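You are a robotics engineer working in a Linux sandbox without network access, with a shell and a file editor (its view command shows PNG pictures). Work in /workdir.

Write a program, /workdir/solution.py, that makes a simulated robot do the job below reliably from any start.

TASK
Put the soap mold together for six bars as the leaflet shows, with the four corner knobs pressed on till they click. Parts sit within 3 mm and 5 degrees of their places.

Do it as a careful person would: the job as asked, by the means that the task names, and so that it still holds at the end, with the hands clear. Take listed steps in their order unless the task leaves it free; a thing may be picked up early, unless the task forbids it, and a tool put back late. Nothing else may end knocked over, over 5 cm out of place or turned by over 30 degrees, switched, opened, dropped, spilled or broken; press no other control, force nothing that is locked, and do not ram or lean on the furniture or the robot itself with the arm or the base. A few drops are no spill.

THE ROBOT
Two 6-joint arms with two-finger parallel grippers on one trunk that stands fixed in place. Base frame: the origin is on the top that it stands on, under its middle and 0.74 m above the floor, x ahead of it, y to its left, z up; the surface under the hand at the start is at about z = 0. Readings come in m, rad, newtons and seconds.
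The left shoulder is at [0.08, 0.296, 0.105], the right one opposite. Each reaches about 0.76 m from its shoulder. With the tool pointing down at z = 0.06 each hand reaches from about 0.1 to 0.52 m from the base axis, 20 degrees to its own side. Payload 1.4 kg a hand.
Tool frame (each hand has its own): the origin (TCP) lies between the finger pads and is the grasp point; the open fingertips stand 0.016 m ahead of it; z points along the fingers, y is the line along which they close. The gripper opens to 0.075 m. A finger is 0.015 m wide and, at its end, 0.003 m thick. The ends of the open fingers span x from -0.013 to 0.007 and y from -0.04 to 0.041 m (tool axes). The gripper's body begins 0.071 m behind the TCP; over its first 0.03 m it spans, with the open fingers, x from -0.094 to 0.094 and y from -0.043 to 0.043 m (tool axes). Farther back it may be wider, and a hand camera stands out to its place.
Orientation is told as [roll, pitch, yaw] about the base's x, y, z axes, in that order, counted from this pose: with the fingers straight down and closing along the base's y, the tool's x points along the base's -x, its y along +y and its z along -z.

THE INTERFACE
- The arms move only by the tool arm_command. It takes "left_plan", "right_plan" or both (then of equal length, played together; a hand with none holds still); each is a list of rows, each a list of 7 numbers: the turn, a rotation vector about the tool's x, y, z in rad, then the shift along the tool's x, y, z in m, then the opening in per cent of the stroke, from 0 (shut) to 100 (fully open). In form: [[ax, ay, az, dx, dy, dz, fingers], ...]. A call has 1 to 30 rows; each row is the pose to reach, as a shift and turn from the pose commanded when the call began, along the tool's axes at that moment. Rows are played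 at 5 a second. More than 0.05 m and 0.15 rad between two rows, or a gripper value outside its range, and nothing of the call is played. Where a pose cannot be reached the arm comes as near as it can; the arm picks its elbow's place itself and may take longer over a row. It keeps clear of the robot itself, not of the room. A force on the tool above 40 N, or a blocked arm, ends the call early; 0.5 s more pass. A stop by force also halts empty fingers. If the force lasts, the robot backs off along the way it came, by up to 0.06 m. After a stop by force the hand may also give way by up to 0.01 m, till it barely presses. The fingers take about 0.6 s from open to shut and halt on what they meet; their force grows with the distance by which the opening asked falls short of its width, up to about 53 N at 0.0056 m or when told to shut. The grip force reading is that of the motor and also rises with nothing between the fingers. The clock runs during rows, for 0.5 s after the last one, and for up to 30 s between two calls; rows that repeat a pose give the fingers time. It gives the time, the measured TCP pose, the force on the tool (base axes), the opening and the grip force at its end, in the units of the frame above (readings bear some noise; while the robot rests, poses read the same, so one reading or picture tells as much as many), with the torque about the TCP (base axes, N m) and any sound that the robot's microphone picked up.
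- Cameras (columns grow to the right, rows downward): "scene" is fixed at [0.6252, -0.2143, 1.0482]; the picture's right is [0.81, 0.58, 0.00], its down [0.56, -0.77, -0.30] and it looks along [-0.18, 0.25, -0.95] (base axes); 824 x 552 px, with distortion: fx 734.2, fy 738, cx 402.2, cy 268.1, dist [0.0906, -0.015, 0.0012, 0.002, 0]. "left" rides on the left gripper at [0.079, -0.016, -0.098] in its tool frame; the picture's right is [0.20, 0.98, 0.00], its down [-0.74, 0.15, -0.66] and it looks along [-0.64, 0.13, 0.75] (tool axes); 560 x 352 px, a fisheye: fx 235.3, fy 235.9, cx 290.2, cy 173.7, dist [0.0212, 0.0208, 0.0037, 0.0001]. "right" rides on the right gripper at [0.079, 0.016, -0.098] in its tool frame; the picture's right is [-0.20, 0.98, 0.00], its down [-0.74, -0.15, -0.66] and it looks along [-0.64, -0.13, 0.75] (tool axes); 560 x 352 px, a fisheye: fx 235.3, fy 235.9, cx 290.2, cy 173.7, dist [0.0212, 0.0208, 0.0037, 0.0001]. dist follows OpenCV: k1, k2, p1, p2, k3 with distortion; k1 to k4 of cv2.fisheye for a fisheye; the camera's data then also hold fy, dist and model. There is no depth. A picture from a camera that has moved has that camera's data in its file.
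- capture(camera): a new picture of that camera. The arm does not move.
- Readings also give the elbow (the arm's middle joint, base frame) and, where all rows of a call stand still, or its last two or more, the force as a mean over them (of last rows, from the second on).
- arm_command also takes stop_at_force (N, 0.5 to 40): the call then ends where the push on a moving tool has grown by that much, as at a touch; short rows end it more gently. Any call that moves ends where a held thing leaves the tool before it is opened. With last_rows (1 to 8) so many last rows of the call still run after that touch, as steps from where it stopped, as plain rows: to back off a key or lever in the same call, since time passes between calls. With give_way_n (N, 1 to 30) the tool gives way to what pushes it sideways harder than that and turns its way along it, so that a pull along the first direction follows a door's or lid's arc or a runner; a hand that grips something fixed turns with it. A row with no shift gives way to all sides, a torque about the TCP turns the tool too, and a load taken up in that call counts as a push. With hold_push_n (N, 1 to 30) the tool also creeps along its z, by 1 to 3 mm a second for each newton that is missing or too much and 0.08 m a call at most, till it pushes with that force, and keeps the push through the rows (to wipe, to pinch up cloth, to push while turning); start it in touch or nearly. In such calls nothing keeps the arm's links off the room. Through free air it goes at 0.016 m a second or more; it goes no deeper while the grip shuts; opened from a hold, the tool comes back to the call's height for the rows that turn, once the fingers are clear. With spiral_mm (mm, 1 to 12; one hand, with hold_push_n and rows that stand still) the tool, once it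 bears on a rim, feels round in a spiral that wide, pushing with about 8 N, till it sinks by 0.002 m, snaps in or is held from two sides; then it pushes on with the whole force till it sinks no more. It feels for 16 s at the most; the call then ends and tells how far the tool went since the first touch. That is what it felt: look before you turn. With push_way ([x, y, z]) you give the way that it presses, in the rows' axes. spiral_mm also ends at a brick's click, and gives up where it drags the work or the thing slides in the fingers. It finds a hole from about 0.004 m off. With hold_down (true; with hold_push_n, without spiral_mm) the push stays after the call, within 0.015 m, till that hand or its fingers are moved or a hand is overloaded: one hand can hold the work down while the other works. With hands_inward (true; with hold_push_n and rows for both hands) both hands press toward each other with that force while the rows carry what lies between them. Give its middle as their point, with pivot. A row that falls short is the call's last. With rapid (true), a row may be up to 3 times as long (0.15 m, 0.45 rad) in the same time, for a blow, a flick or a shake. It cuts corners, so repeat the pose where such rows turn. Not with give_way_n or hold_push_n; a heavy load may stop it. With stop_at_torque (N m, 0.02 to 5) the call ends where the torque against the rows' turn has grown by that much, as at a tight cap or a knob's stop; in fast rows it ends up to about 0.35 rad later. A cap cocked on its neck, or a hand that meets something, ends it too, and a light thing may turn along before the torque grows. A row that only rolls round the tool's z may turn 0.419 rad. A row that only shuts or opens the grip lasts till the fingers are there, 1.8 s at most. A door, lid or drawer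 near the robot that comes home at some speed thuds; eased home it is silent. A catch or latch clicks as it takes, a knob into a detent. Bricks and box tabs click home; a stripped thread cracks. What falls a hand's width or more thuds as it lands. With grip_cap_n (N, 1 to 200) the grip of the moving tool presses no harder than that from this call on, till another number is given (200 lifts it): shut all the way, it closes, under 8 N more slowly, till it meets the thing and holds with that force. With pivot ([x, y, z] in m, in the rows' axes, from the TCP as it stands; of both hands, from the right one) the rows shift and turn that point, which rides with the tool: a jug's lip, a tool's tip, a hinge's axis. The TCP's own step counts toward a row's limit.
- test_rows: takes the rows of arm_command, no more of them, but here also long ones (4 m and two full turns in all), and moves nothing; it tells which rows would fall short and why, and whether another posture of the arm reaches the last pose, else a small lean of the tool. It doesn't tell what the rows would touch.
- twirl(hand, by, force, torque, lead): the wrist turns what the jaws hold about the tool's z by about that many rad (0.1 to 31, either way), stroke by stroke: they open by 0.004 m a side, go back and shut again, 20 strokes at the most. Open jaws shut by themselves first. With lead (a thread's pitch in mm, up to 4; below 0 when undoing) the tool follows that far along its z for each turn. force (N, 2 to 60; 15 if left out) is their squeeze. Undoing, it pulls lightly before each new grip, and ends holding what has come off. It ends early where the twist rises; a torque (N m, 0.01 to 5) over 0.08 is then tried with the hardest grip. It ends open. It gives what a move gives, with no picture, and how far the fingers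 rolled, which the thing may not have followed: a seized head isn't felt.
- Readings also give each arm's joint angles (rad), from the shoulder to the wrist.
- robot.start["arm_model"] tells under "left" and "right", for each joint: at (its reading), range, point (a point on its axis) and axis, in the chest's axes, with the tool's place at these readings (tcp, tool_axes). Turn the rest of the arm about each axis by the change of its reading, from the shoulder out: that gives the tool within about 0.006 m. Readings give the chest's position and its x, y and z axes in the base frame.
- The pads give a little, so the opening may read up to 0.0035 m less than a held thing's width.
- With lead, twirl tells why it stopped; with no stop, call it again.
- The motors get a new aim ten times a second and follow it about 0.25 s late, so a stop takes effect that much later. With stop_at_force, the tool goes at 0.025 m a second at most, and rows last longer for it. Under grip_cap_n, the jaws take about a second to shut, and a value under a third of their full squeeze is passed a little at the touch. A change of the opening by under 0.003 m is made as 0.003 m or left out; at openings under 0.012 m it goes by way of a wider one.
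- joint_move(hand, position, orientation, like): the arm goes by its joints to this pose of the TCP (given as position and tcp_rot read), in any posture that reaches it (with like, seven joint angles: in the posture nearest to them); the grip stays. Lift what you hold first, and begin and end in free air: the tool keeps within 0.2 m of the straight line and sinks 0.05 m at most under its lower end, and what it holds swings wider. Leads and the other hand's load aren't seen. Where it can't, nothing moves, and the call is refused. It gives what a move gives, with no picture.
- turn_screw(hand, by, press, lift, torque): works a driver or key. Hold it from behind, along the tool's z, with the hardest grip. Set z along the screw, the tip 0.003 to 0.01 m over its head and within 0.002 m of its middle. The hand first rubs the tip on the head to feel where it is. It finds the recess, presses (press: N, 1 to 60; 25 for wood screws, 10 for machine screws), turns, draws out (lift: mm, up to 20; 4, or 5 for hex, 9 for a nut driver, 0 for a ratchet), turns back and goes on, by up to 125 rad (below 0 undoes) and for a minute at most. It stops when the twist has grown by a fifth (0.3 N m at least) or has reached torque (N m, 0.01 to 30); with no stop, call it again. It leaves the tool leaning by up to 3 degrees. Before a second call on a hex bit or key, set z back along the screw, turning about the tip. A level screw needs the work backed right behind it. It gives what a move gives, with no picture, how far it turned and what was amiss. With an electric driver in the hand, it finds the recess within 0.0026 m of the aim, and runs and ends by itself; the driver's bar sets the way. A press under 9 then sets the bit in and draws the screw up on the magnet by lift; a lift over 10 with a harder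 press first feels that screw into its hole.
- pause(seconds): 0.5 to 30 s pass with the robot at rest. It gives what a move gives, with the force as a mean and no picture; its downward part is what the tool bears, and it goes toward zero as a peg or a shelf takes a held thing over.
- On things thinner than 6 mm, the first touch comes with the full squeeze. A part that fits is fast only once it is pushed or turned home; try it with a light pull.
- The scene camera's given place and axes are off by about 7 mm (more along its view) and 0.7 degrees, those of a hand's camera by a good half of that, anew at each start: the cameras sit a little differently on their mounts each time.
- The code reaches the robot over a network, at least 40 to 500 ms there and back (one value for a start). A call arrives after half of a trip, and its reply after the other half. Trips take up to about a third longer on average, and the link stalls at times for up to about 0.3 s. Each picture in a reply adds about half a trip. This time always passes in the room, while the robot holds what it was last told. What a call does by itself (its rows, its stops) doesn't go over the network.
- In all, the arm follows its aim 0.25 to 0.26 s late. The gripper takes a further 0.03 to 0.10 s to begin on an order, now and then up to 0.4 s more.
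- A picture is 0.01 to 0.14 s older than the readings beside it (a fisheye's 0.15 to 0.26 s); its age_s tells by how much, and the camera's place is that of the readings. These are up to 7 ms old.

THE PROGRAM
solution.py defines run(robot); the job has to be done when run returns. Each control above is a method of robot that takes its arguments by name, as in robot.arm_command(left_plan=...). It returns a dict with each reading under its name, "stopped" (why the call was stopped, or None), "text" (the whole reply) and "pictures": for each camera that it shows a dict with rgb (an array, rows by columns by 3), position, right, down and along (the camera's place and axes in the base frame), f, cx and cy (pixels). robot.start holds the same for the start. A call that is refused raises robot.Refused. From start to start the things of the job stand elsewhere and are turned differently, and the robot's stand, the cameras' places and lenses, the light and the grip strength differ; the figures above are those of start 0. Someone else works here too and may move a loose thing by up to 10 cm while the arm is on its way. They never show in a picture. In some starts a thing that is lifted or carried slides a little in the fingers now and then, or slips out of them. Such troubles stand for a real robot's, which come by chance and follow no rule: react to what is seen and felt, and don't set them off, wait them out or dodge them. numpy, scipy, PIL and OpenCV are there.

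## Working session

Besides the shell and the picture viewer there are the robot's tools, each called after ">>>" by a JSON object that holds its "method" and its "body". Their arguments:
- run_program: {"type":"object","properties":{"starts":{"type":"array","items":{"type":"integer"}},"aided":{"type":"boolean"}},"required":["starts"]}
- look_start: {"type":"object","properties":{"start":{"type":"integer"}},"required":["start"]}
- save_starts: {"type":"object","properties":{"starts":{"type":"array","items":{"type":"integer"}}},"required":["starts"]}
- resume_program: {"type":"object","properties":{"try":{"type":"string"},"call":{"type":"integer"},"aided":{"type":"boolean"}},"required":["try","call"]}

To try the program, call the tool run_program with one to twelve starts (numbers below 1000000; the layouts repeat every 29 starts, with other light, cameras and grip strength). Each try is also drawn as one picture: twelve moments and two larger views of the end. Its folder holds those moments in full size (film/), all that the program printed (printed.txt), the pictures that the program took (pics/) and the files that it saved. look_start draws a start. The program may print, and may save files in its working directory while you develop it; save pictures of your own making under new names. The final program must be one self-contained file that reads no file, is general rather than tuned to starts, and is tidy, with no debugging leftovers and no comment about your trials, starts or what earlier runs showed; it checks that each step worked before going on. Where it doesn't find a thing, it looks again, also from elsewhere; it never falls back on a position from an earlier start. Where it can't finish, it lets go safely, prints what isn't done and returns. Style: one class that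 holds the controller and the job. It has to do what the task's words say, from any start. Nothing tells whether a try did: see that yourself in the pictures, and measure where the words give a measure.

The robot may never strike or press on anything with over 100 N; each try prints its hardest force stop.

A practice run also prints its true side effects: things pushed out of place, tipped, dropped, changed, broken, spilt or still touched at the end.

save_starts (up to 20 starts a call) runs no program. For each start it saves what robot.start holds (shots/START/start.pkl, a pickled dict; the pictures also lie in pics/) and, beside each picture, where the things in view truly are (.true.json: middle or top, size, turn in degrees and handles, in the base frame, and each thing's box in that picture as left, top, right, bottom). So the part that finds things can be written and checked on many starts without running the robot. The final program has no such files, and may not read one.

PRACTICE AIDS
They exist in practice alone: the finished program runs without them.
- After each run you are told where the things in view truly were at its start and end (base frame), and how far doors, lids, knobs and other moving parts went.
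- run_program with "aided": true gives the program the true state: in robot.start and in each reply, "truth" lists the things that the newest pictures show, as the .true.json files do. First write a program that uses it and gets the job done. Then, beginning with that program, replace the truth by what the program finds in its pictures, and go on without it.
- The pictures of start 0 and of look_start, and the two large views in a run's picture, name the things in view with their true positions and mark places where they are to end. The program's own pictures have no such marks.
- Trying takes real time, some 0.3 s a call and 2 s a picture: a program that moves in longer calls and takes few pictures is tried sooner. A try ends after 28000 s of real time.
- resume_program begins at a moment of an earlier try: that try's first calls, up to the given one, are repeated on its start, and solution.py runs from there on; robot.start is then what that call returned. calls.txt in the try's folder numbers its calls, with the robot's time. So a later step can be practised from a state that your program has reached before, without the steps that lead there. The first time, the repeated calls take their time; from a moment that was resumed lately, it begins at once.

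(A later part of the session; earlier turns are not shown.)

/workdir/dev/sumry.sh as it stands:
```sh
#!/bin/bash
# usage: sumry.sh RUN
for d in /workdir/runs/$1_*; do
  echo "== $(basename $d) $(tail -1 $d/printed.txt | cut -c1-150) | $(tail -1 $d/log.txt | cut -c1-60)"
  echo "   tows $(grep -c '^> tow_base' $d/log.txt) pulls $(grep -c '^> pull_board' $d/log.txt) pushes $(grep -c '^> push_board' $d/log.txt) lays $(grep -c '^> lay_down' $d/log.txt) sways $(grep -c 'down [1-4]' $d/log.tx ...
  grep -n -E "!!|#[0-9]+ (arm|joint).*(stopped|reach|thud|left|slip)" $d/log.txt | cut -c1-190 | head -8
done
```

```bash
cd /workdir; dev/sumry.sh 037 2>&1 | cut -c1-220 | head -120
```

```text
== 037_start410 The mold is put together. | rss 408 calls 487 clock 1082.6 cpu 104.647029985
   tows 1 pulls 1 pushes 1 lays 3 sways 4 press 16 16 24 24  ends  1.2 -0.2 0.1 -0.2 0.9 0.8 0.5 1.4  0.8 
16:   #18 arm_command None ["left hand out of reach, approached as far as the arm can: row 1 (row 1: the arm can't take that pose from this posture; short by 0.0 m and 0.052 rad)"]
== 037_start426 The mold is put together. | rss 349 calls 501 clock 1030.3 cpu 131.280754474
   tows 2 pulls 1 pushes 1 lays 1 sways 3 press 12 16 20 16  ends 0.3 0.1 -0.4 -0.1 -0.1 0.1 0.4 -0.5 -0.1 -0.9 -0.2 
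373:!! mishap it is not clear which way round the knob 3 lies
== 037_start436 The mold is put together. | rss 373 calls 429 clock 801.3 cpu 95.394968051
   tows 1 pulls 1 pushes 1 lays 1 sways 6 press 16 16 20 24  ends 0.5 -0.4 -0.5  -0.3 0.2 0.3 -0.1 -0.4 -0.3 -0.1 
== 037_start439 Gave up, as the long divider 2 cannot be found. Not done: a long divider is not in place, a cross divider is not in place, a cross divider is not in p | rss 353 calls 273 clock 627.4 cpu 111.737888266
   tows 2 pulls 1 pushes 0 lays 0 sways 4 press  ends 0.5 0.2 0.4 -0.1 
194:!! mishap the long divider 2 is not where it was expected
206:!! mishap the long divider 2 cannot be found
218:!! mishap the long divider 2 cannot be found
230:!! mishap the long divider 2 cannot be found
242:!! mishap the long divider 2 cannot be found
254:!! mishap the long divider 2 cannot be found
265:!! mishap the long divider 2 cannot be found
276:!! mishap the long divider 2 cannot be found
== 037_start443 The mold is put together. | rss 328 calls 460 clock 788.2 cpu 97.781775678
   tows 2 pulls 1 pushes 1 lays 1 sways 2 press 16 24 20 24  ends 0.7 0.4 0.1 -1.1 0.6 0.7 0.8 0.1 -0.4 -0.3  
16:   #17 arm_command stopped in row 30 (right hand): the held thing left the tool; the commanded pose is now the measured one []
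17:!! mishap the right arm was stopped: stopped in row 30 (right hand): the held thing left the tool; the commanded pose is now the measured one
== 037_start445 The mold is put together. | rss 384 calls 509 clock 1051.3 cpu 116.34288585
   tows 1 pulls 1 pushes 1 lays 3 sways 5 press 20 20 16 16  ends -0.3 0.4 -0.6 -0.5 -0.5 0.1 0.8 0.5 -0.7 0.1 -0.7 
== 037_start450 The mold is put together. | rss 319 calls 438 clock 777.0 cpu 93.201688258
   tows 1 pulls 1 pushes 1 lays 0 sways 8 press 20 24 16 16  ends 1.1 0.5  -0.2 -0.2 0.5 0.8 0.9 0.5 0.7  
== 037_start455 Gave up, as the base is not where it was expected. Not done: a long wall is not in place, a long wall is not in place, a short wall is not in place, a | rss 331 calls 136 clock 396.1 cpu 155.810597257
   tows 9 pulls 0 pushes 0 lays 0 sways 0 press  ends 
16:!! mishap the base is not where it was expected
31:!! mishap the base is not where it was expected
46:!! mishap the base is not where it was expected
61:!! mishap the base is not where it was expected
76:!! mishap the base is not where it was expected
90:!! mishap the left hand has not arrived
105:!! mishap the base is not where it was expected
120:!! mishap the base is not where it was expected
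== 037_start456 The mold is put together. | rss 387 calls 512 clock 1136.2 cpu 116.256031731
   tows 2 pulls 1 pushes 1 lays 2 sways 11 press 20 16 20 20  ends 0.1 0.3 -0.3 -0.2 -0.5 0.9 1.1 0.5 -0.4 -0.2 -1.1 
100:!! mishap the left hand does not get at the long wall 0
== 037_start458 The mold is put together. | rss 318 calls 413 clock 849.3 cpu 91.958471697
   tows 2 pulls 1 pushes 1 lays 0 sways 1 press 16 20 24 20  ends -0.1 0.2 -0.2 -0.1 -0.4  0.4  0.3 0.9 0.4 
== 037_start459 The mold is put together. | rss 379 calls 502 clock 822.7 cpu 99.76214597
   tows 1 pulls 1 pushes 1 lays 1 sways 4 press 16 16 24 16  ends 0.4 -0.4 -0.8 -1.1  0.2 0.5 -0.1 -0.7 -0.2 -0.7 
349:   #385 arm_command None ["left hand out of reach, approached as far as the arm can: row 27 (row 27: the arm would meet the robot's body; short by 0.01 m and 0.052 rad)"]
353:   #388 arm_command None ["left hand out of reach, approached as far as the arm can: row 1 (row 1: the arm would meet the robot's body; short by 0.013 m and 0.052 rad)"]
355:   #390 arm_command None ["left hand out of reach, approached as far as the arm can: row 1 (row 1: the arm would meet the robot's body; short by 0.005 m and 0.017 rad)"]
356:!! mishap the left arm was stopped: it cannot go there
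== 037_start462 The mold is put together. | rss 423 calls 474 clock 884.2 cpu 101.223221139
   tows 2 pulls 1 pushes 1 lays 2 sways 6 press 20 24 24 16  ends 0.3 0.4 0.1 -0.1 0.1 0.8  1.2 1.1 0.4 -0.1 
```

```bash
cd /workdir; wc -l src/*; cat runs/037_start455/log.txt | cut -c1-220 | head -80; ls runs/037_start455
```

```text
   579 src/a_head.py
   500 src/b_see.py
   360 src/c_move.py
   767 src/d_job.py
     4 src/e_tail.py
  2210 total
  #3 t=5 left camera: left_fingers=0.96/161
  #6 t=11 right camera: right_fingers=0.96/150
  #7 t=11 scene: leaflet=0.87/227
> survey #7 t=11 []
  #8 t=11 scene: base=0.63/372
  #8 t=11 scene: leaflet=0.88/227
  #10 t=24 left camera: base=0.60/322 leaflet=0.83/41
  #10 t=24 left camera: long_board=0.80/110 long_wall_0=0.65/24 long_wall_1=0.84/39 long_divider_2=0.53/41
  #12 t=28 left camera: base=0.60/328 long_board=0.80/111 long_wall_1=0.82/37 long_divider_2=0.54/41 leaflet=0.89/42
  #17 t=46 right camera: base=0.67/129 long_board=0.80/62 long_wall_0=0.67/41 long_wall_1=0.64/29 leaflet=0.77/34
  #17 t=46 right camera: short_board=0.81/218 short_wall_0=0.77/25 short_wall_1=0.82/41 cross_divider_2=0.64/57 cross_divider_3=0.69/57
   at base [0.519 0.112] 10 | long board [0.791 0.107] -8 | short board [0.203 0.095] -8 knobs 4
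> tow_base #17 t=46 ['left', 0.024]
> reach_for #17 t=46 ['left', 'base', 0.05, 0.05]
  look failed ('base',)
!! mishap the base is not where it was expected
    ~~~~~~~~~^^^^^^^^^^^^^^^^^^^^^^^           ~~~~~~~~~~^^^^^^^^^^^^^^^^^^^^^^^^^^^
> withdraw #22 t=65 ['left']
> withdraw #25 t=70 ['right']
> survey #25 t=70 []
  #27 t=76 scene: base=0.62/373
  #27 t=76 scene: leaflet=0.87/227
  #29 t=88 left camera: base=0.52/328 long_board=0.82/111 long_wall_1=0.84/41 long_divider_2=0.52/44 short_board=0.62/212 short_wall_0=0.87/42 short_wall_1=0.84/78 cross_divider_2=0.77/111 cross_divider_3=0.64/89 leaflet
  #29 t=88 left camera: long_board=0.83/109 long_wall_0=0.74/23 long_wall_1=0.85/41 long_divider_2=0.52/43
  #31 t=91 left camera: base=0.52/330 long_board=0.84/109 long_wall_1=0.83/41 long_divider_2=0.51/43 short_board=0.81/208 short_wall_0=0.89/42 short_wall_1=0.88/80 cross_divider_2=0.84/113 cross_divider_3=0.62/89 leaflet
  #31 t=91 left camera: short_board=0.83/207 short_wall_0=0.89/43 short_wall_1=0.90/81 cross_divider_2=0.84/113 cross_divider_3=0.62/89
   at base [0.519 0.109] 10 | long board [0.791 0.107] -8 | short board [0.202 0.107] -9 knobs 4
> tow_base #31 t=91 ['left', 0.024]
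> reach_for #31 t=91 ['left', 'base', 0.05, 0.05]
  look failed ('base',)
!! mishap the base is not where it was expected
    ~~~~~~~~~^^^^^^^^^^^^^^^^^^^^^^^           ~~~~~~~~~~^^^^^^^^^^^^^^^^^^^^^^^^^^^
> withdraw #36 t=105 ['left']
> withdraw #39 t=111 ['right']
> survey #39 t=111 []
  #41 t=116 scene: base=0.62/371
  #41 t=116 scene: leaflet=0.86/227
  #43 t=127 left camera: base=0.52/333 long_board=0.84/111 long_wall_1=0.85/41 long_divider_2=0.53/43 short_board=0.83/198 short_wall_0=0.89/38 short_wall_1=0.88/79 cross_divider_2=0.85/113 cross_divider_3=0.66/89 leafle
  #43 t=127 left camera: long_board=0.83/111 long_wall_0=0.68/24 long_wall_1=0.84/41 long_divider_2=0.54/43
  #45 t=131 left camera: base=0.52/333 long_board=0.83/111 long_wall_1=0.83/41 long_divider_2=0.52/43 short_board=0.84/198 short_wall_0=0.90/39 short_wall_1=0.90/80 cross_divider_2=0.87/114 cross_divider_3=0.65/88 leafle
  #45 t=131 left camera: short_board=0.85/198 short_wall_0=0.90/39 short_wall_1=0.90/80 cross_divider_2=0.87/114 cross_divider_3=0.66/88
   at base [0.518 0.109] 10 | long board [0.792 0.105] -8 | short board [0.203 0.107] -9 knobs 4
> tow_base #45 t=131 ['left', 0.024]
> reach_for #45 t=131 ['left', 'base', 0.05, 0.05]
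  look failed ('base',)
!! mishap the base is not where it was expected
    ~~~~~~~~~^^^^^^^^^^^^^^^^^^^^^^^           ~~~~~~~~~~^^^^^^^^^^^^^^^^^^^^^^^^^^^
> withdraw #50 t=145 ['left']
> withdraw #53 t=150 ['right']
> survey #53 t=150 []
  #55 t=155 scene: base=0.62/370
  #55 t=155 scene: leaflet=0.86/227
  #57 t=167 left camera: base=0.52/331 long_board=0.82/108 long_wall_1=0.85/41 long_divider_2=0.50/41 short_board=0.83/203 short_wall_0=0.90/40 short_wall_1=0.92/81 cross_divider_2=0.85/114 cross_divider_3=0.62/88 leafle
  #57 t=167 left camera: long_board=0.81/109 long_wall_0=0.73/22 long_wall_1=0.86/40 long_divider_2=0.52/43
  #59 t=171 left camera: base=0.51/331 long_board=0.82/110 long_wall_1=0.85/40 long_divider_2=0.50/41 short_board=0.84/203 short_wall_0=0.90/40 short_wall_1=0.90/81 cross_divider_2=0.86/114 cross_divider_3=0.62/88 leafle
  #59 t=171 left camera: short_board=0.84/203 short_wall_0=0.90/39 short_wall_1=0.90/81 cross_divider_2=0.86/113 cross_divider_3=0.62/88
   at base [0.519 0.108] 10 | long board [0.792 0.105] -8 | short board [0.202 0.107] -9 knobs 4
> tow_base #59 t=171 ['left', 0.024]
> reach_for #59 t=171 ['left', 'base', 0.05, 0.05]
  look failed ('base',)
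!! mishap the base is not where it was expected
    ~~~~~~~~~^^^^^^^^^^^^^^^^^^^^^^^           ~~~~~~~~~~^^^^^^^^^^^^^^^^^^^^^^^^^^^
> withdraw #64 t=184 ['left']
> withdraw #67 t=190 ['right']
> survey #67 t=190 []
  #69 t=196 scene: base=0.62/370
  #69 t=196 scene: leaflet=0.86/227
  #71 t=208 left camera: base=0.50/331 long_board=0.84/108 long_wall_1=0.80/42 long_divider_2=0.54/40 short_board=0.86/190 short_wall_0=0.92/36 short_wall_1=0.93/79 cross_divider_2=0.86/114 cross_divider_3=0.63/89 leafle
  #71 t=208 left camera: long_board=0.84/109 long_wall_0=0.74/22 long_wall_1=0.81/40 long_divider_2=0.53/42
  #73 t=212 left camera: base=0.52/331 long_board=0.83/109 long_wall_1=0.86/40 long_divider_2=0.51/42 short_board=0.87/189 short_wall_0=0.92/36 short_wall_1=0.92/79 cross_divider_2=0.86/114 cross_divider_3=0.64/88 leafle
  #73 t=212 left camera: short_board=0.88/189 short_wall_0=0.92/36 short_wall_1=0.92/79 cross_divider_2=0.86/114 cross_divider_3=0.64/88
   at base [0.519 0.109] 10 | long board [0.789 0.106] -8 | short board [0.201 0.107] -9 knobs 4
> tow_base #73 t=212 ['left', 0.024]
> reach_for #73 t=212 ['left', 'base', 0.05, 0.05]
  look failed ('base',)
!! mishap the base is not where it was expected
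    ~~~~~~~~~^^^^^^^^^^^^^^^^^^^^^^^           ~~~~~~~~~~^^^^^^^^^^^^^^^^^^^^^^^^^^^
> withdraw #78 t=225 ['left']
> withdraw #81 t=230 ['right']
> survey #81 t=230 []
calls.txt
film
film.png
log.txt
m021_scene.jpg
m022_left.jpg
m035_scene.jpg
m036_left.jpg
m049_scene.jpg
m050_left.jpg
m063_scene.jpg
m064_left.jpg
m077_scene.jpg
m078_left.jpg
m090_scene.jpg
m091_left.jpg
m104_scene.jpg
m105_left.jpg
m117_scene.jpg
m118_left.jpg
m131_scene.jpg
m132_left.jpg
o003.jpg
o006.jpg
o007.jpg
o008.jpg
o010.jpg
o012.jpg
o017.jpg
o027.jpg
o029.jpg
o031.jpg
o041.jpg
o043.jpg
o045.jpg
o055.jpg
o057.jpg
o059.jpg
o069.jpg
o071.jpg
o073.jpg
o083.jpg
o085.jpg
o087.jpg
o097.jpg
o099.jpg
o101.jpg
o110.jpg
o112.jpg
o114.jpg
o123.jpg
o125.jpg
o127.jpg
pic_003.pkl
pic_006.pkl
pic_007.pkl
pic_008.pkl
pic_010.pkl
pic_012.pkl
pic_014.pkl
pic_017.pkl
pic_020.pkl
pic_027.pkl
pic_029.pkl
pic_031.pkl
pic_034.pkl
pic_041.pkl
pic_043.pkl
pic_045.pkl
pic_048.pkl
pic_055.pkl
pic_057.pkl
pic_059.pkl
pic_062.pkl
pic_069.pkl
pic_071.pkl
pic_073.pkl
pic_076.pkl
pic_083.pkl
pic_085.pkl
pic_087.pkl
pic_097.pkl
pic_099.pkl
pic_101.pkl
pic_103.pkl
pic_110.pkl
pic_112.pkl
pic_114.pkl
pic_116.pkl
pic_123.pkl
pic_125.pkl
pic_127.pkl
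pic_130.pkl
pics
printed.txt
solution.py
state_003.pkl
state_006.pkl
state_007.pkl
state_008.pkl
state_010.pkl
state_012.pkl
state_014.pkl
state_017.pkl
state_020.pkl
state_027.pkl
state_029.pkl
state_031.pkl
state_034.pkl
state_041.pkl
state_043.pkl
state_045.pkl
state_048.pkl
state_055.pkl
state_057.pkl
state_059.pkl
state_062.pkl
state_069.pkl
state_071.pkl
state_073.pkl
state_076.pkl
state_083.pkl
state_085.pkl
state_087.pkl
state_097.pkl
state_099.pkl
state_101.pkl
state_103.pkl
state_110.pkl
state_112.pkl
state_114.pkl
state_116.pkl
state_123.pkl
state_125.pkl
state_127.pkl
state_130.pkl
trace.txt
truth.txt
```

```bash
cd /workdir; cat src/a_head.py
```

```text
"""Puts the six-bar soap mold together: long walls, short walls, long divider, cross dividers, corner knobs.

Everything the cameras see is matched edge by edge against a model of the parts. One Kalman filter holds the poses
of the things together with the errors of the arms and cameras, so each look also calibrates the arm that took it.
"""
from itertools import product
from types import SimpleNamespace as Data

import cv2
import numpy as np
from numpy.linalg import inv, norm
from scipy.spatial.transform import Rotation

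MM, DEG = 1e-3, np.pi / 180
X, Y, Z = 0, 1, 2
EYE = np.eye(4)
SIGNS = (-1, 1)


def mesh(*ranges):
    """All combinations of the values, one a row."""
    return np.array(list(product(*ranges)), float)


def piecewise(function, rows, size=400):
    """Applies a function to many rows a few at a time, which spares memory."""
    return np.concatenate([function(rows[first:first + size]) for first in range(0, max(len(rows), 1), size)])


# ---------------------------------------------------------------- poses (all of these also take stacks of poses)

def shift(x=0., y=0., z=0.):
    place = np.stack(np.broadcast_arrays(x, y, z), -1)
    pose = np.tile(EYE, place.shape[:-1] + (1, 1))
    pose[..., :3, 3] = place
    return pose


def spin(axis, angle):
    pose = np.tile(EYE, np.shape(angle) + (1, 1))
    i, j = (axis + 1) % 3, (axis + 2) % 3
    pose[..., i, i] = pose[..., j, j] = np.cos(angle)
    pose[..., j, i] = np.sin(angle)
    pose[..., i, j] = -pose[..., j, i]
    return pose


def planar(x, y, yaw, z=0.):
    return shift(x, y, z) @ spin(Z, yaw)


def from_vector(vector):
    """The pose that a rotation vector followed by a position stands for."""
    pose = shift(*np.moveaxis(vector[..., 3:], -1, 0))
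    pose[..., :3, :3] = Rotation.from_rotvec(vector[..., :3]).as_matrix()
    return pose


def to_vector(pose):
    return np.concatenate([Rotation.from_matrix(pose[..., :3, :3]).as_rotvec(), pose[..., :3, 3]], -1)


def carry(pose, points):
    return points @ pose[..., :3, :3].swapaxes(-1, -2) + pose[..., None, :3, 3]


def yaw_of(pose):
    return np.arctan2(pose[..., 1, 0], pose[..., 0, 0])


def level(pose):
    return planar(*pose[:2, 3], yaw_of(pose))


def wrap(angle, period=2 * np.pi):
    return (angle + period / 2) % period - period / 2


def between(start, end, share):
    """Poses on the straight way from start to end."""
    return start @ from_vector(np.multiply.outer(share, to_vector(inv(start) @ end)))


def spread(turn, move):
    """Standard deviations of a pose, from degrees about and millimetres along its axes."""
    return np.r_[np.broadcast_to(turn, 3) * DEG, np.broadcast_to(move, 3) * MM]


# ---------------------------------------------------------------- the arms

SIDE, OTHER = {'left': 1, 'right': -1}, {'left': 'right', 'right': 'left'}
FEET = np.array([(0.06, 0.3, 0), (0.06, -0.3, 0), (0, 0, 0)])
BODY = [(FEET[2] + [0.015, 0, 0], FEET[2] + [-0.13, 0, 0.6], 0.048)] + [rod for foot in FEET[:2] for rod in (
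    (foot, foot + [0, 0, 0.106], 0.068), (foot + [0, -0.073, 0.031], foot + [0, 0.073, 0.031], 0.05))]
DOWN = np.diag([-1., 1., -1., 1.])
AXES = [Z, Y, Y, Y, X, Z]
LINKS = [shift(0.02), shift(z=0.264), shift(-0.06, 0, 0.245), shift(z=0.074), shift(z=0.0353), shift(0.044, 0, 0.131)]
LOWEST = np.array([-2.57, -1.53, 0.33, -1.53, -1.53, -2.05])
HIGHEST = np.array([2.57, 2.05, 3.05, 1.53, 1.53, 2.05])
STIFFNESS = np.array([80, 80, 80, 10, 10, 10])


def root_of(hand):
    return np.array([0.06, 0.3 * SIDE[hand], 0.105])


def pointing(yaw, tilt):
    """The tool turned to a heading and tipped that far forward from straight down."""
    return spin(Z, yaw) @ spin(Y, -np.asarray(tilt)) @ DOWN


def arm_frames(hand, joints):
    """The frames of the six joints and of the tool."""
    pose, frames = shift(*root_of(hand)), []
    for index, (axis, link) in enumerate(zip(AXES, LINKS)):
        frames.append(pose @ spin(axis, joints[..., index]))
        pose = frames[-1] @ link
    return np.stack(frames + [pose], -3)


def joints_for(hand, pose):
    """Elbow-up joint angles for a tool pose; out of reach, those of the stretched arm."""
    wrist = pose[..., :3, 3] - 0.1663 * pose[..., :3, Z] - 0.044 * pose[..., :3, X] - root_of(hand)
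    heading = np.arctan2(wrist[..., Y], wrist[..., X])
    turn = spin(Z, -heading) @ pose
    pitch = np.arctan2(turn[..., 0, 2], turn[..., 2, 2]) % (2 * np.pi)
    out = np.hypot(wrist[..., X], wrist[..., Y]) - 0.02 - 0.074 * np.sin(pitch)
    up = wrist[..., Z] - 0.074 * np.cos(pitch)
    upper, fore = 0.264, np.hypot(0.245, 0.06)
    bend = np.arccos(np.clip((out ** 2 + up ** 2 - upper ** 2 - fore ** 2) / (2 * upper * fore), -1, 1))
    shoulder = np.arctan2(out, up) - np.arctan2(fore * np.sin(bend), upper + fore * np.cos(bend))
    elbow = bend + np.arctan2(0.06, 0.245)
    return np.stack([heading, shoulder, elbow, pitch - shoulder - elbow, -np.arcsin(np.clip(turn[..., 1, 2], -1, 1)),
                     np.arctan2(turn[..., 1, 0], turn[..., 1, 1])], -1)


def windup(hand, joints, point, force):
    """How far the soft joints have to be commanded beyond their place to push with a force at a point."""
    links = arm_frames(hand, joints)
    return np.cross(links[range(6), :3, AXES], point - links[:6, :3, 3]) @ force / STIFFNESS


def slack(joints):
    """How far the tightest joint is from its limit; the elbow counts half, as it straightens fast."""
    return np.minimum((joints - LOWEST) * [1, 1, 0.5, 1, 1, 1], HIGHEST - joints).min(-1)


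def gripper_boxes(gap):
    """The fingers, slice by slice, and the gripper's body, in the tool frame."""
    slices = ((16, 6, -6, 3), (6, -6, -16, 6), (-6, -18, -26, 11), (-18, -30, -36, 17), (-30, -44, -48, 24),
              (-44, -60, -54, 25))
    fingers = [(far, 8, side * gap / MM / 2, side * (gap / MM / 2 + thick), back, front)
               for front, back, far, thick in slices for side in SIGNS]
    return as_boxes(fingers + [(-94, 7, -45, 45, -100, -60)])


def arm_balls(hand, joints, gap):
    """Balls that cover an arm: their middles and radii, the fingers' first."""
    fingers = [(x, side * (gap / MM / 2 + y), z, radius) for side in SIGNS for x, y, z, radius in
               ((-5, 1.5, 13, 3.7), (5, 1.5, 13, 3.7), (-5, 2, 3, 5), (3, 2, 3, 5), (-12, 4, -10, 7), (1, 4, -10, 7),
                (-22, 7, -24, 10), (-2, 7, -24, 10), (-34, 12, -44, 15), (-8, 12, -44, 15))]
    body = [ball for side in SIGNS for ball in
            ((-90, 44 * side, -66, 14), (-72, 24 * side, -84, 28), (-20, 24 * side, -84, 28))]
    camera = [(81, -16 * SIDE[hand], -101, 22), (45, -10 * SIDE[hand], -105, 14), (-44, 0, -128, 40)]
    links = {6: fingers + body + camera, 4: [(0, 0, 0, 42)], 3: [(0, 0, 0, 42)],
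             2: [(0, 0, 0, 50), (-55, 0, 60, 42), (-60, 0, 120, 36), (-60, 0, 180, 36)],
             1: [(0, 0, 130, 42), (0, 0, 195, 42)]}
    frames = arm_frames(hand, joints)
    middles = [carry(frames[..., link, :, :], np.array(balls)[:, :3] * MM) for link, balls in links.items()]
    return np.concatenate(middles, -2), np.array([ball[3] for balls in links.values() for ball in balls]) * MM


# ---------------------------------------------------------------- shapes (dimensions in millimetres)

def as_boxes(rows):
    """Rows of (x, x, y, y, z, z) as pairs of lowest and highest corners in metres."""
    return np.sort(np.array(rows, float).reshape(-1, 3, 2), 2).swapaxes(1, 2) * MM


def along_lines(lines, step=MM):
    """Points along line segments, with the step from each to the next."""
    points, steps = [], []
    for start, end in lines:
        count = max(1, round(norm(end - start) / step))
        points.append(start + np.outer((np.arange(count) + 0.5) / count, end - start))
        steps.append(np.tile((end - start) / count, (count, 1)))
    return np.concatenate(points), np.concatenate(steps)


def solid(rows, plain=()):
    """A union of boxes with points on its edges. The plain boxes only hide and obstruct."""
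    boxes, unit, lines = as_boxes(rows), np.eye(3, dtype=bool), []
    for (low, high), axis in product(boxes, range(3)):
        for pick in product((False, True), repeat=2):
            start = np.where(np.insert(pick, axis, False), high, low)
            lines.append((start, np.where(unit[axis], high, start)))
    points, steps = along_lines(lines)
    across = np.roll(steps > 0, 1, 1), np.roll(steps > 0, 2, 1)
    filled = 0
    for a, b in product(SIGNS, SIGNS):
        probe = (points + 0.1 * MM * (a * across[0] + b * across[1]))[:, None]
        filled = filled + ((probe > boxes[:, 0]) & (probe < boxes[:, 1])).all(2).any(1)
    edge = filled % 2 == 1
    return Data(points=points[edge], steps=steps[edge], boxes=as_boxes(list(rows) + list(plain)), kind='solid')


def wireframe(lines, rows=()):
    points, steps = along_lines(np.array(lines, float).reshape(-1, 2, 3) * MM)
    return Data(points=points, steps=steps, boxes=as_boxes(rows), kind='wire')


def plate(thickness, *bands):
    """An upright plate along x, standing on z = 0, from bands (x, x, z, z) that are mirrored about its middle."""
    shape = solid([(side * x0, side * x1, -thickness / 2, thickness / 2, z0, z1)
                   for x0, x1, z0, z1 in bands for side in SIGNS])
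    shape.half = shape.boxes[..., X].max()
    shape.thickness, shape.inside = thickness * MM, mesh(np.linspace(-0.8, 0.8, 25) * shape.half, [0], range(5, 46, 5))
    shape.inside[:, Z] *= MM
    return shape


def base_shape():
    rows, pins = [(-110, 110, -76, 76, 3, 22)], []
    fins = [(3.9 * side, 7.1 * side) for side in SIGNS]
    post = [(-6, 10, -6, 10)] + [(-14, -6, *fin) for fin in fins] + [(*fin, -14, -6) for fin in fins]
    for a, b in product(SIGNS, SIGNS):
        rows += [(a * (90 + x0), a * (90 + x1), b * (56 + y0), b * (56 + y1), 22, 72.5) for x0, x1, y0, y1 in post]
        pins.append((a * 87, a * 93, b * 53, b * 59, 72.5, 83))
    return solid(rows, pins)


def leaflet_shape():
    """The leaflet's easel: the outline of its printed face, and steps that enclose it."""
    corners = [(-212, -90, 3), (212, -90, 3), (212, 62, 262), (-212, 62, 262)]
    steps = [(-212, 212, -97 + 147 * z / 265, 97, z, z + 26.5) for z in np.arange(10) * 26.5]
    return wireframe([corners[i - 1] + corners[i] for i in range(4)], steps)


def finger_shape(hand):
    """The outline of the open fingers as their own camera sees it."""
    lines = np.array([(-0.3, 37, 15.4, -51.3, 39.2, -48.8), (7.6, 40.8, 9, 7.3, 45.4, -15.2),
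                      (7.8, 45.4, -15.4, 7.7, 61.5, -53.9), (-1.9, -34.5, 11.6, -42.1, -36.4, -34.4),
                      (8.8, -37.8, 7.9, 8.1, -42.2, -12.6), (8.8, -41, -12.6, 8.6, -55.4, -46.6),
                      (7.4, -57.9, -47, 7.8, -57.9, -67.1), (6.5, -14.1, -63.7, 5.7, -2.7, -63.5),
                      (-0.9, 0.6, -70.2, -0.9, 28.7, -70.2), (9.7, 36.7, 9.1, 9.6, 39.3, 9.5),
                      (9.3, -37.6, 9.7, 8.9, -34.5, 10.3)])
    return wireframe(lines * np.tile([1, -SIDE[hand], 1], 2))


FLOOR, POST_TOP, BOARD_TOP = 22 * MM, 72.5 * MM, 10 * MM
KNOB_RADIUS, KNOB_HALF = 14.5 * MM, 8.5 * MM
WIDTH, MIDDLE = 50 * MM, shift(z=25 * MM)
POSTS = np.array([(a * 90 * MM, b * 56 * MM, POST_TOP) for a, b in product(SIGNS, SIGNS)])
KNOB = Data(boxes=as_boxes([(-13.5, 13.5, -7, 7, -8.5, 8.5), (-7, 7, -13.5, 13.5, -8.5, 8.5),
                            (-11, 11, -11, 11, -8.5, 8.5)]), kind='knob', thickness=2 * KNOB_RADIUS)
KNOBS = [f'knob {index}' for index in range(4)]
PLATES = {
    'long wall': plate(6, (0, 83, 0, 35.7), (0, 26.35, 35.7, 50), (31.65, 83, 35.7, 50)),
    'short wall': plate(6, (0, 49, 0, 35.7), (2.65, 49, 35.7, 50)),
    'long divider': plate(4, (0, 86.3, 0, 24.6), (0, 26.4, 24.6, 50), (31.6, 86.3, 24.6, 50), (86.3, 93, 36.3, 50)),
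    'cross divider': plate(4, (2.65, 52.15, 0, 25.8), (0, 52.15, 25.8, 50), (52.15, 59, 36.3, 50), (0, 16.8, 50, 70))}
STANDS = {
    'long board': [(kind, planar(0, y * MM, 0, BOARD_TOP)) for kind, y in
                   (('long wall', -65), ('long wall', 5), ('long divider', 75))],
    'short board': [(kind, planar(x * MM, 45 * MM, 90 * DEG, BOARD_TOP)) for kind, x in
                    (('short wall', -72), ('short wall', -20), ('cross divider', 32), ('cross divider', 84))]}
SEATS = {
    'long wall': [planar(0, side * 56 * MM, 0, FLOOR) for side in SIGNS],
    'short wall': [planar(side * 90 * MM, 0, 90 * DEG, FLOOR) for side in SIGNS],
    'long divider': [planar(0, 0, 0, FLOOR)],
    'cross divider': [planar(side * 29 * MM, 0, 90 * DEG, FLOOR) for side in SIGNS],
    'knob': [shift(*post + [0, 0, KNOB_HALF]) for post in POSTS]}


def clips_of(part):
    """The board that a plate comes on, and its pose there."""
    board = 'long board' if part.startswith('long') else 'short board'
    return board, STANDS[board][int(part[-1])][1]


def board_shape(name):
    """A parts board with the clips that its plates stand in."""
    rows = [(-115, 115, -120, 120, 0, 10)]
    for (kind, stand), a, b in product(STANDS[name], SIGNS, SIGNS):
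        half = PLATES[kind].thickness / MM / 2
        clip = np.array([(a * 27.4, b * (half + 1.4), 0), (a * 42.6, b * (half + 7.2), 14)])
        rows.append((carry(stand, clip * MM) / MM).T.round(3).ravel())
    return solid(rows)


def knob_outline(eye):
    """Points on the edges of a knob that is seen from the eye, with their steps."""
    angles = np.linspace(0, 2 * np.pi, 90, endpoint=False)
    outward = np.c_[np.cos(angles), np.sin(angles), 0 * angles]
    radius, half = KNOB_RADIUS - 0.3 * MM, KNOB_HALF - 0.4 * MM  # its rims are rounded
    near = outward @ eye > radius
    points, steps = [], []
    for side in SIGNS:
        rim = outward[near | (side * eye[Z] > half)]
        points.append(radius * rim + [0, 0, side * half])
        steps.append(np.cross([0, 0, MM], rim))
    for flank in radius * outward[near != np.roll(near, 1)]:
        more = along_lines([(flank - [0, 0, half], flank + [0, 0, half])])
        points.append(more[0])
        steps.append(more[1])
    return np.concatenate(points), np.concatenate(steps)


def knob_height(tilt):
    """How high a knob's middle is over what it rests on."""
    return KNOB_RADIUS * abs(np.sin(tilt)) + KNOB_HALF * abs(np.cos(tilt))


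def hidden(points, eye, boxes, skin=0.2 * MM):
    """Which of the points the boxes hide from the eye."""
    def crossed(ends, boxes):
        ray = (eye - ends)[:, None] + 1e-12
        a, b = (boxes[:, 0] + skin - ends[:, None]) / ray, (boxes[:, 1] - skin - ends[:, None]) / ray
        enter, leave = np.minimum(a, b).max(2), np.maximum(a, b).min(2)
        return ((enter < leave) & (leave > 0) & (enter < 1)).any(1)

    suspect = crossed(points, np.array([[boxes[:, 0].min(0), boxes[:, 1].max(0)]]))
    suspect[suspect] = crossed(points[suspect], boxes)
    return suspect


def eclipsed(points, eye, middles, radii):
    """Which of the points some balls hide from the eye, or nearly so."""
    rays, ends = points - eye, middles - eye
    share = np.clip(rays @ ends.T / (rays ** 2).sum(1)[:, None], 0, 1)
    return (norm(share[..., None] * rays[:, None] - ends, axis=2) < radii + 8 * MM).any(1)


def distance_to(boxes, points):
    """Signed distance from each point to the nearest box."""
    beyond = np.maximum(boxes[:, 0] - points[..., None, :], points[..., None, :] - boxes[:, 1])
    return (norm(np.maximum(beyond, 0), axis=-1) + np.minimum(beyond.max(-1), 0)).min(-1)


def distance_to_rod(points, start, end):
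    share = np.clip((points - start) @ (end - start) / norm(end - start) ** 2, 0, 1)
    return norm(points - start - share[..., None] * (end - start), axis=-1)


# ---------------------------------------------------------------- pictures

def camera_pose(shot):
    pose = shift(*shot['position'])
    pose[:3, :3] = Rotation.from_matrix(np.c_[shot['right'], shot['down'], shot['along']]).as_matrix()
    return pose


def develop(camera, shot):
    """A picture with its lens data and a smoothed copy in which dark and bright edges weigh more alike."""
    rgb = np.asarray(shot['rgb'], np.float32)
    return Data(camera=camera, lens=shot, rgb=rgb, size=np.array(rgb.shape[1::-1]), wanted=True, gaps=None, odds={},
                smooth=cv2.GaussianBlur(rgb, (0, 0), 0.7))


def project(picture, points):
    """Pixels of points that are given in the camera's frame."""
    lens = picture.lens
    k = lens['dist']
    x, y, z = np.moveaxis(points, -1, 0)
    if lens['model'] == 'fisheye':
        radius = np.hypot(x, y) + 1e-9
        angle = np.arctan2(radius, z)
        square = np.minimum(angle * angle, 2.5)
        scale = angle * (1 + square * (k[0] + square * (k[1] + square * (k[2] + square * k[3])))) / radius
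        u, v = x * scale, y * scale
    else:
        x, y = x / np.maximum(z, 1e-3), y / np.maximum(z, 1e-3)
        square = np.minimum(x * x + y * y, 1.5)
        scale = 1 + square * (k[0] + square * (k[1] + square * k[4]))
        u = x * scale + 2 * k[2] * x * y + k[3] * (square + 2 * x * x)
        v = y * scale + k[2] * (square + 2 * y * y) + 2 * k[3] * x * y
    return np.stack([lens['f'] * u + lens['cx'], lens['fy'] * v + lens['cy']], -1)


def in_view(picture, pixels):
    inside = ((pixels > 2) & (pixels < picture.size - 3)).all(-1)
    if picture.lens['model'] == 'fisheye':
        inside &= norm(pixels - [picture.lens['cx'], picture.lens['cy']], axis=-1) < 1.15 * picture.lens['f']
    return inside


def sample(image, pixels, how=cv2.INTER_LINEAR):
    return cv2.remap(image, pixels.astype(np.float32), None, how, borderMode=cv2.BORDER_REPLICATE)


def nearest_edges(picture, pixels, normals, reach):
    """For each pixel, how far along its normal the best edge lies, and how clear that edge is (0 to 1)."""
    offsets = np.arange(-reach - 1, reach + 1.01, 0.5)
    line = pixels[:, None] + offsets[:, None] * normals[:, None]
    tangent = normals[:, None, ::-1] * [1, -1]
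    profile = sum(sample(picture.smooth, line + side * tangent, cv2.INTER_CUBIC) for side in (-1, 0, 1)) / 3
    slope = np.sqrt(((profile[:, 2:] - profile[:, :-2]) ** 2).mean(2))
    before, peak, after, offsets = slope[:, :-2], slope[:, 1:-1], slope[:, 2:], offsets[2:-2]
    merit = np.where((peak > before) & (peak >= after), np.sqrt(peak), 0) * np.exp(-(offsets / reach) ** 2 / 0.72)
    best = np.arange(len(pixels)), merit.argmax(1)
    fine = 0.25 * (before - after)[best] / np.minimum((before - 2 * peak + after)[best], -1e-6)
    clear = np.clip((peak[best] - 1) / 5, 0, 1) * (merit[best] > 0)
    return offsets[best[1]] + np.clip(fine, -0.5, 0.5), clear


def edge_gaps(picture):
    """For eight directions of the normal, each pixel's distance to the next wanted edge of about that direction."""
    if picture.gaps is None:
        image = cv2.GaussianBlur(picture.smooth, (0, 0), 0.8)
        dx, dy = cv2.Sobel(image, -1, 1, 0), cv2.Sobel(image, -1, 0, 1)
        edges = (cv2.Canny(dx.astype(np.int16), dy.astype(np.int16), 14, 32, L2gradient=True) > 0) & picture.wanted
        angle = np.arctan2(2 * (dx * dy).sum(2), (dx * dx - dy * dy).sum(2)) / 2
        picture.gaps = np.stack([
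            cv2.distanceTransform(np.uint8(~edges | (abs(wrap(angle - k * np.pi / 8, np.pi)) > 0.36)), cv2.DIST_L2, 3)
            for k in range(8)])
    return picture.gaps


def edge_odds(picture, blur, pixels, normals):
    """How much nearer than usual some pixels are to an edge that has about their normal."""
    if blur not in picture.odds:
        near = np.exp(-0.5 * (np.minimum(edge_gaps(picture), 50) / blur) ** 2)
        picture.odds[blur] = np.float16(near - 0.7 * np.stack([cv2.blur(layer, (41, 41)) for layer in near]))
    sector = np.int32(np.round(np.arctan2(normals[..., 1], normals[..., 0]) * 8 / np.pi)) % 8
    column, row = np.moveaxis(np.int32(np.clip(pixels + 0.5, 0, picture.size - 1)), -1, 0)
    return np.float32(picture.odds[blur][sector, row, column]) * in_view(picture, pixels)


def changed(picture, before):
    """Where a picture differs from an earlier one of the same view."""
    change = cv2.GaussianBlur(abs(picture.smooth - before.smooth).max(2), (0, 0), 1.5)
    return change > 2 * np.median(change) + 5


def plate_support(picture, shape, views, blur):
    """How well a picture's edges bear out the outline of a plate's face, for many poses of it before the camera."""
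    face, views = np.flatnonzero(shape.points[:, Y] > 0.499 * shape.thickness)[::5], np.float32(views)
    pixels, ahead = (project(picture, carry(views, np.float32(shape.points[face] + step)))
                     for step in (0, shape.steps[face]))
    normals = (ahead - pixels)[..., ::-1] * [-1, 1]
    lengths = norm(normals, axis=-1) + 1e-9
    facing = abs((views[:, :3, Y] * views[:, :3, 3]).sum(1)) / norm(views[:, :3, 3], axis=1)
    return (edge_odds(picture, blur, pixels, normals) * lengths).mean(1) / lengths.max(1) * np.minimum(0.7 + facing, 1)


def colour_cues(rgb, table):
    """How much each pixel looks like the boards' wood, the walls' green, white plastic or print, and how dark."""
    red, green, blue = np.moveaxis(np.float32(rgb / table), -1, 0) + 0.05
    grey = np.minimum(green, 1.15 * blue)
    paper = cv2.morphologyEx(grey, cv2.MORPH_CLOSE, np.ones((9, 9)))
    return {'wood': np.clip(np.minimum(red - blue, 4 * (red - green) + 0.2) / red / 0.4, 0, 1),
            'green': np.clip((green - np.maximum(red, blue)) / green / 0.12, 0, 1),
            'white': np.clip(np.log(np.minimum(red, grey)), -0.1, 0.5),
            'print': np.clip((paper - grey) / paper / 0.15 - 0.3, 0, 1) * np.clip((paper - 0.95) / 0.15, 0, 1),
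            'dark': -np.log(np.maximum(red, np.maximum(green, blue)))}


def rim_pattern(cue, height, half_x, half_y, width=0.015):
    """Patches (cue, height, x, y, half sizes, weight) that favour a rectangle which has the cue and ends there."""
    return [patch for side, out in product(SIGNS, SIGNS) for patch in (
        (cue, height, side * (half_x + out * width / 2), 0, width / 2, half_y, -out / 4),
        (cue, height, 0, side * (half_y + out * width / 2), half_x, width / 2, -out / 4))]


def board_pattern(name):
    walls = [(stand[:2, 3], abs(stand[:2, X]) * PLATES[kind].half + 0.006) for kind, stand in STANDS[name]
             if 'wall' in kind]
    return rim_pattern('wood', BOARD_TOP, 0.115, 0.12) + [('green', 0.045, *at, *half, 0.3) for at, half in walls]


PATTERNS = {
    'base': rim_pattern('white', FLOOR, 0.11, 0.076) + [('print', FLOOR, 0, 0, 0.12, 0.09, -0.5)],
    'long board': board_pattern('long board'),
    'short board': board_pattern('short board'),
    'leaflet': [('white', 0, 0, -0.09 - out * 0.01, 0.21, 0.01, -out) for out in SIGNS]
    + [('print', 0, 0, -0.135, 0.21, 0.04, -3)]
    + [patch for z in (0.03, 0.06, 0.09, 0.15, 0.2) for patch in (
        ('print', z, 0, 0.555 * z - 0.097, 0.2, 0.016, 1), ('print', z, -0.24, 0.555 * z - 0.097, 0.025, 0.016, -0.2),
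        ('print', z, 0.24, 0.555 * z - 0.097, 0.025, 0.016, -0.2))]}
SHAPES = {'base': base_shape(), 'long board': board_shape('long board'), 'short board': board_shape('short board'),
          'leaflet': leaflet_shape()}
PLAY, TOOL_PLAY = np.full(6, 0.3 * DEG), spread(0.1, 0.8)
IN_CLIPS = spread((1.5, 0.1, 0.5), (1.5, 0.6, 0.1))
GRIPPED = spread((0.8, 0.4, 0.8), (0.8, 1, 0.8))
SLIPPED, SLID = spread((2, 5, 2), (4, 1, 4)), spread((1, 12, 1), (12, 0.5, 15))
IN_HAND, CREEP = spread((0.2, 0.05, 0.2), 0.2), spread((0, 0, 0.1), (0.2, 0.2, 0))
GOOD_FIT, SURE_FIT = 0.45, 0.6

# ---------------------------------------------------------------- grips

TILTS = np.arange(25, 56, 5) * DEG
GRIP_AT = {'long wall': -0.048, 'short wall': -0.016, 'long divider': -0.05, 'cross divider': -0.03}
EDGE_AT = {'long wall': (0.012, 0.068), 'short wall': (0.026, 0.037), 'long divider': (0.012, 0.07),
           'cross divider': (0.041,)}
HALF_TURNS = spin(Z, np.array([0, np.pi]))
HOVER = 0.075
COMFORT = 0.2
PRESS_TILTS = np.arange(10, 36, 5) * DEG
KNOB_TILTS = np.arange(-35, 46, 5) * DEG
ANY_TILTS = np.arange(-130, 131, 10) * DEG
HEADINGS = np.arange(0, 360, 15) * DEG
KNOB_GAP, TIGHT_GAP, EDGE_GAP, FACE_GAP = 0.046, 0.037, 0.066, 0.026
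SPARE = 0.026
LEAN = 11 * DEG
FETCH_ZONE = as_boxes([(-115, 190, -110, 110, 0, 10), (-115, 115, -120, 120, 0, 10)])
SHELF, CORNER = 0.6, np.array([1.1, 0.42, 0])
FOLDED, PEERING = (-0.55, 1.4, 1.35, 0, 0), (-0.3, 1.76, 1.41, 0, 0)


def plate_grips(kind):
    """Tool poses in a plate's frame, by end and tilt. From there the hand camera sees along the plate."""
    return HALF_TURNS[:, None] @ shift(GRIP_AT[kind], 0, 0.042) @ pointing(0, TILTS)


def loose_grips(kind):
    """All tool poses in a plate's frame that may pick it up: by its faces from top or foot, or by its long edges."""
    shape = PLATES[kind]
    places = [side * x for x in EDGE_AT[kind] + (GRIP_AT[kind],) for side in SIGNS]
    x, roll, tilt = mesh(places, np.arange(4) * np.pi / 2, np.arange(-35, 56, 10) * DEG).T
    by_faces = abs(np.cos(roll)) > 0.5
    depth = np.where(by_faces, 17 * MM, -shape.thickness / 2 - 2 * MM)
    tips = shift(4 * MM * np.sign(-tilt), 0, -16 * MM) * ~by_faces[:, None, None] + EYE * by_faces[:, None, None]
    grips = MIDDLE @ spin(X, roll) @ shift(x, 0, depth) @ pointing(0, tilt) @ tips
    return np.concatenate(HALF_TURNS[:, None] @ grips)


def by_edges(grip):
    """Whether the fingers close on a plate's edges."""
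    return abs(grip[..., Z, Y]) > 0.7


def well_held(kind, grips):
    """Whether tool poses in a plate's frame are near enough to the usual grips to put it into the mold."""
    off = inv(plate_grips(kind).reshape(-1, 4, 4)) @ grips[..., None, :, :]
    aligned = (off[..., Z, Z] > np.cos(8 * DEG)) & (off[..., X, X] > 0)
    return (aligned & (norm(off[..., :3, 3], axis=-1) < 0.014)).any(-1)


def heading_to(hand, places):
    away = places - root_of(hand)
    return np.arctan2(away[..., Y], away[..., X])


def pinching(places, headings, tilts, depth=3 * MM):
    """Tool poses that have the middle of a knob that deep between the fingertips."""
    return shift(*np.moveaxis(places, -1, 0)) @ pointing(headings, tilts) @ shift(-2 * MM, 0, depth - 16 * MM)


def backed(tools, distance):
    """Tool poses drawn back by about a distance, half along the fingers and half upward in their plane."""
    return tools @ shift(distance / 2 * tools[..., Z, X], 0, distance / 2 * (tools[..., Z, Z] - 1))


def rim_of(name):
    """Points round the foot of the base or of a board."""
    low, high = SHAPES[name].boxes[0]
    corners = np.array([(low[X], low[Y]), (high[X], low[Y]), (high[X], high[Y]), (low[X], high[Y])])
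    corners = np.c_[corners, np.full(4, 0.008)]
    return np.r_[corners, along_lines(zip(corners, np.roll(corners, 1, 0)), 0.025)[0]]


def pushed(board, length, turn, steps=8):
    """Where a board slides, step by step, when it is pushed at its back and steered round by a turn at first."""
    poses, step = [board], length / steps
    for turned in np.diff(np.clip(turn, *np.outer(SIGNS, 6 * step * np.arange(steps + 1)))):
        poses.append(poses[-1] @ planar(step, step * turned / 2, turned))
    return np.array(poses)


def towed(base, post, moves, steps=8):
    """Where the base slides, step by step, while a post is moved straight: by (x, y, sense of the grip's twist)."""
    grip, yaw, poses = carry(base, post[None])[:, :2], np.full(len(moves), yaw_of(base)), []
    step = moves[:, :2] / steps
    for _ in range(steps):
        lever = spin(Z, yaw)[:, :2, :2] @ post[:2]
        trail = (lever[:, X] * step[:, Y] - lever[:, Y] * step[:, X]) / (0.13 ** 2 + post[:2] @ post[:2])
        yaw, grip = yaw + 1.1 * trail + 1.54 * moves[:, 2] * norm(step, axis=1), grip + step
        poses.append(planar(*grip.T, yaw) @ shift(-post[X], -post[Y]))
    return np.stack(poses, 1)
```

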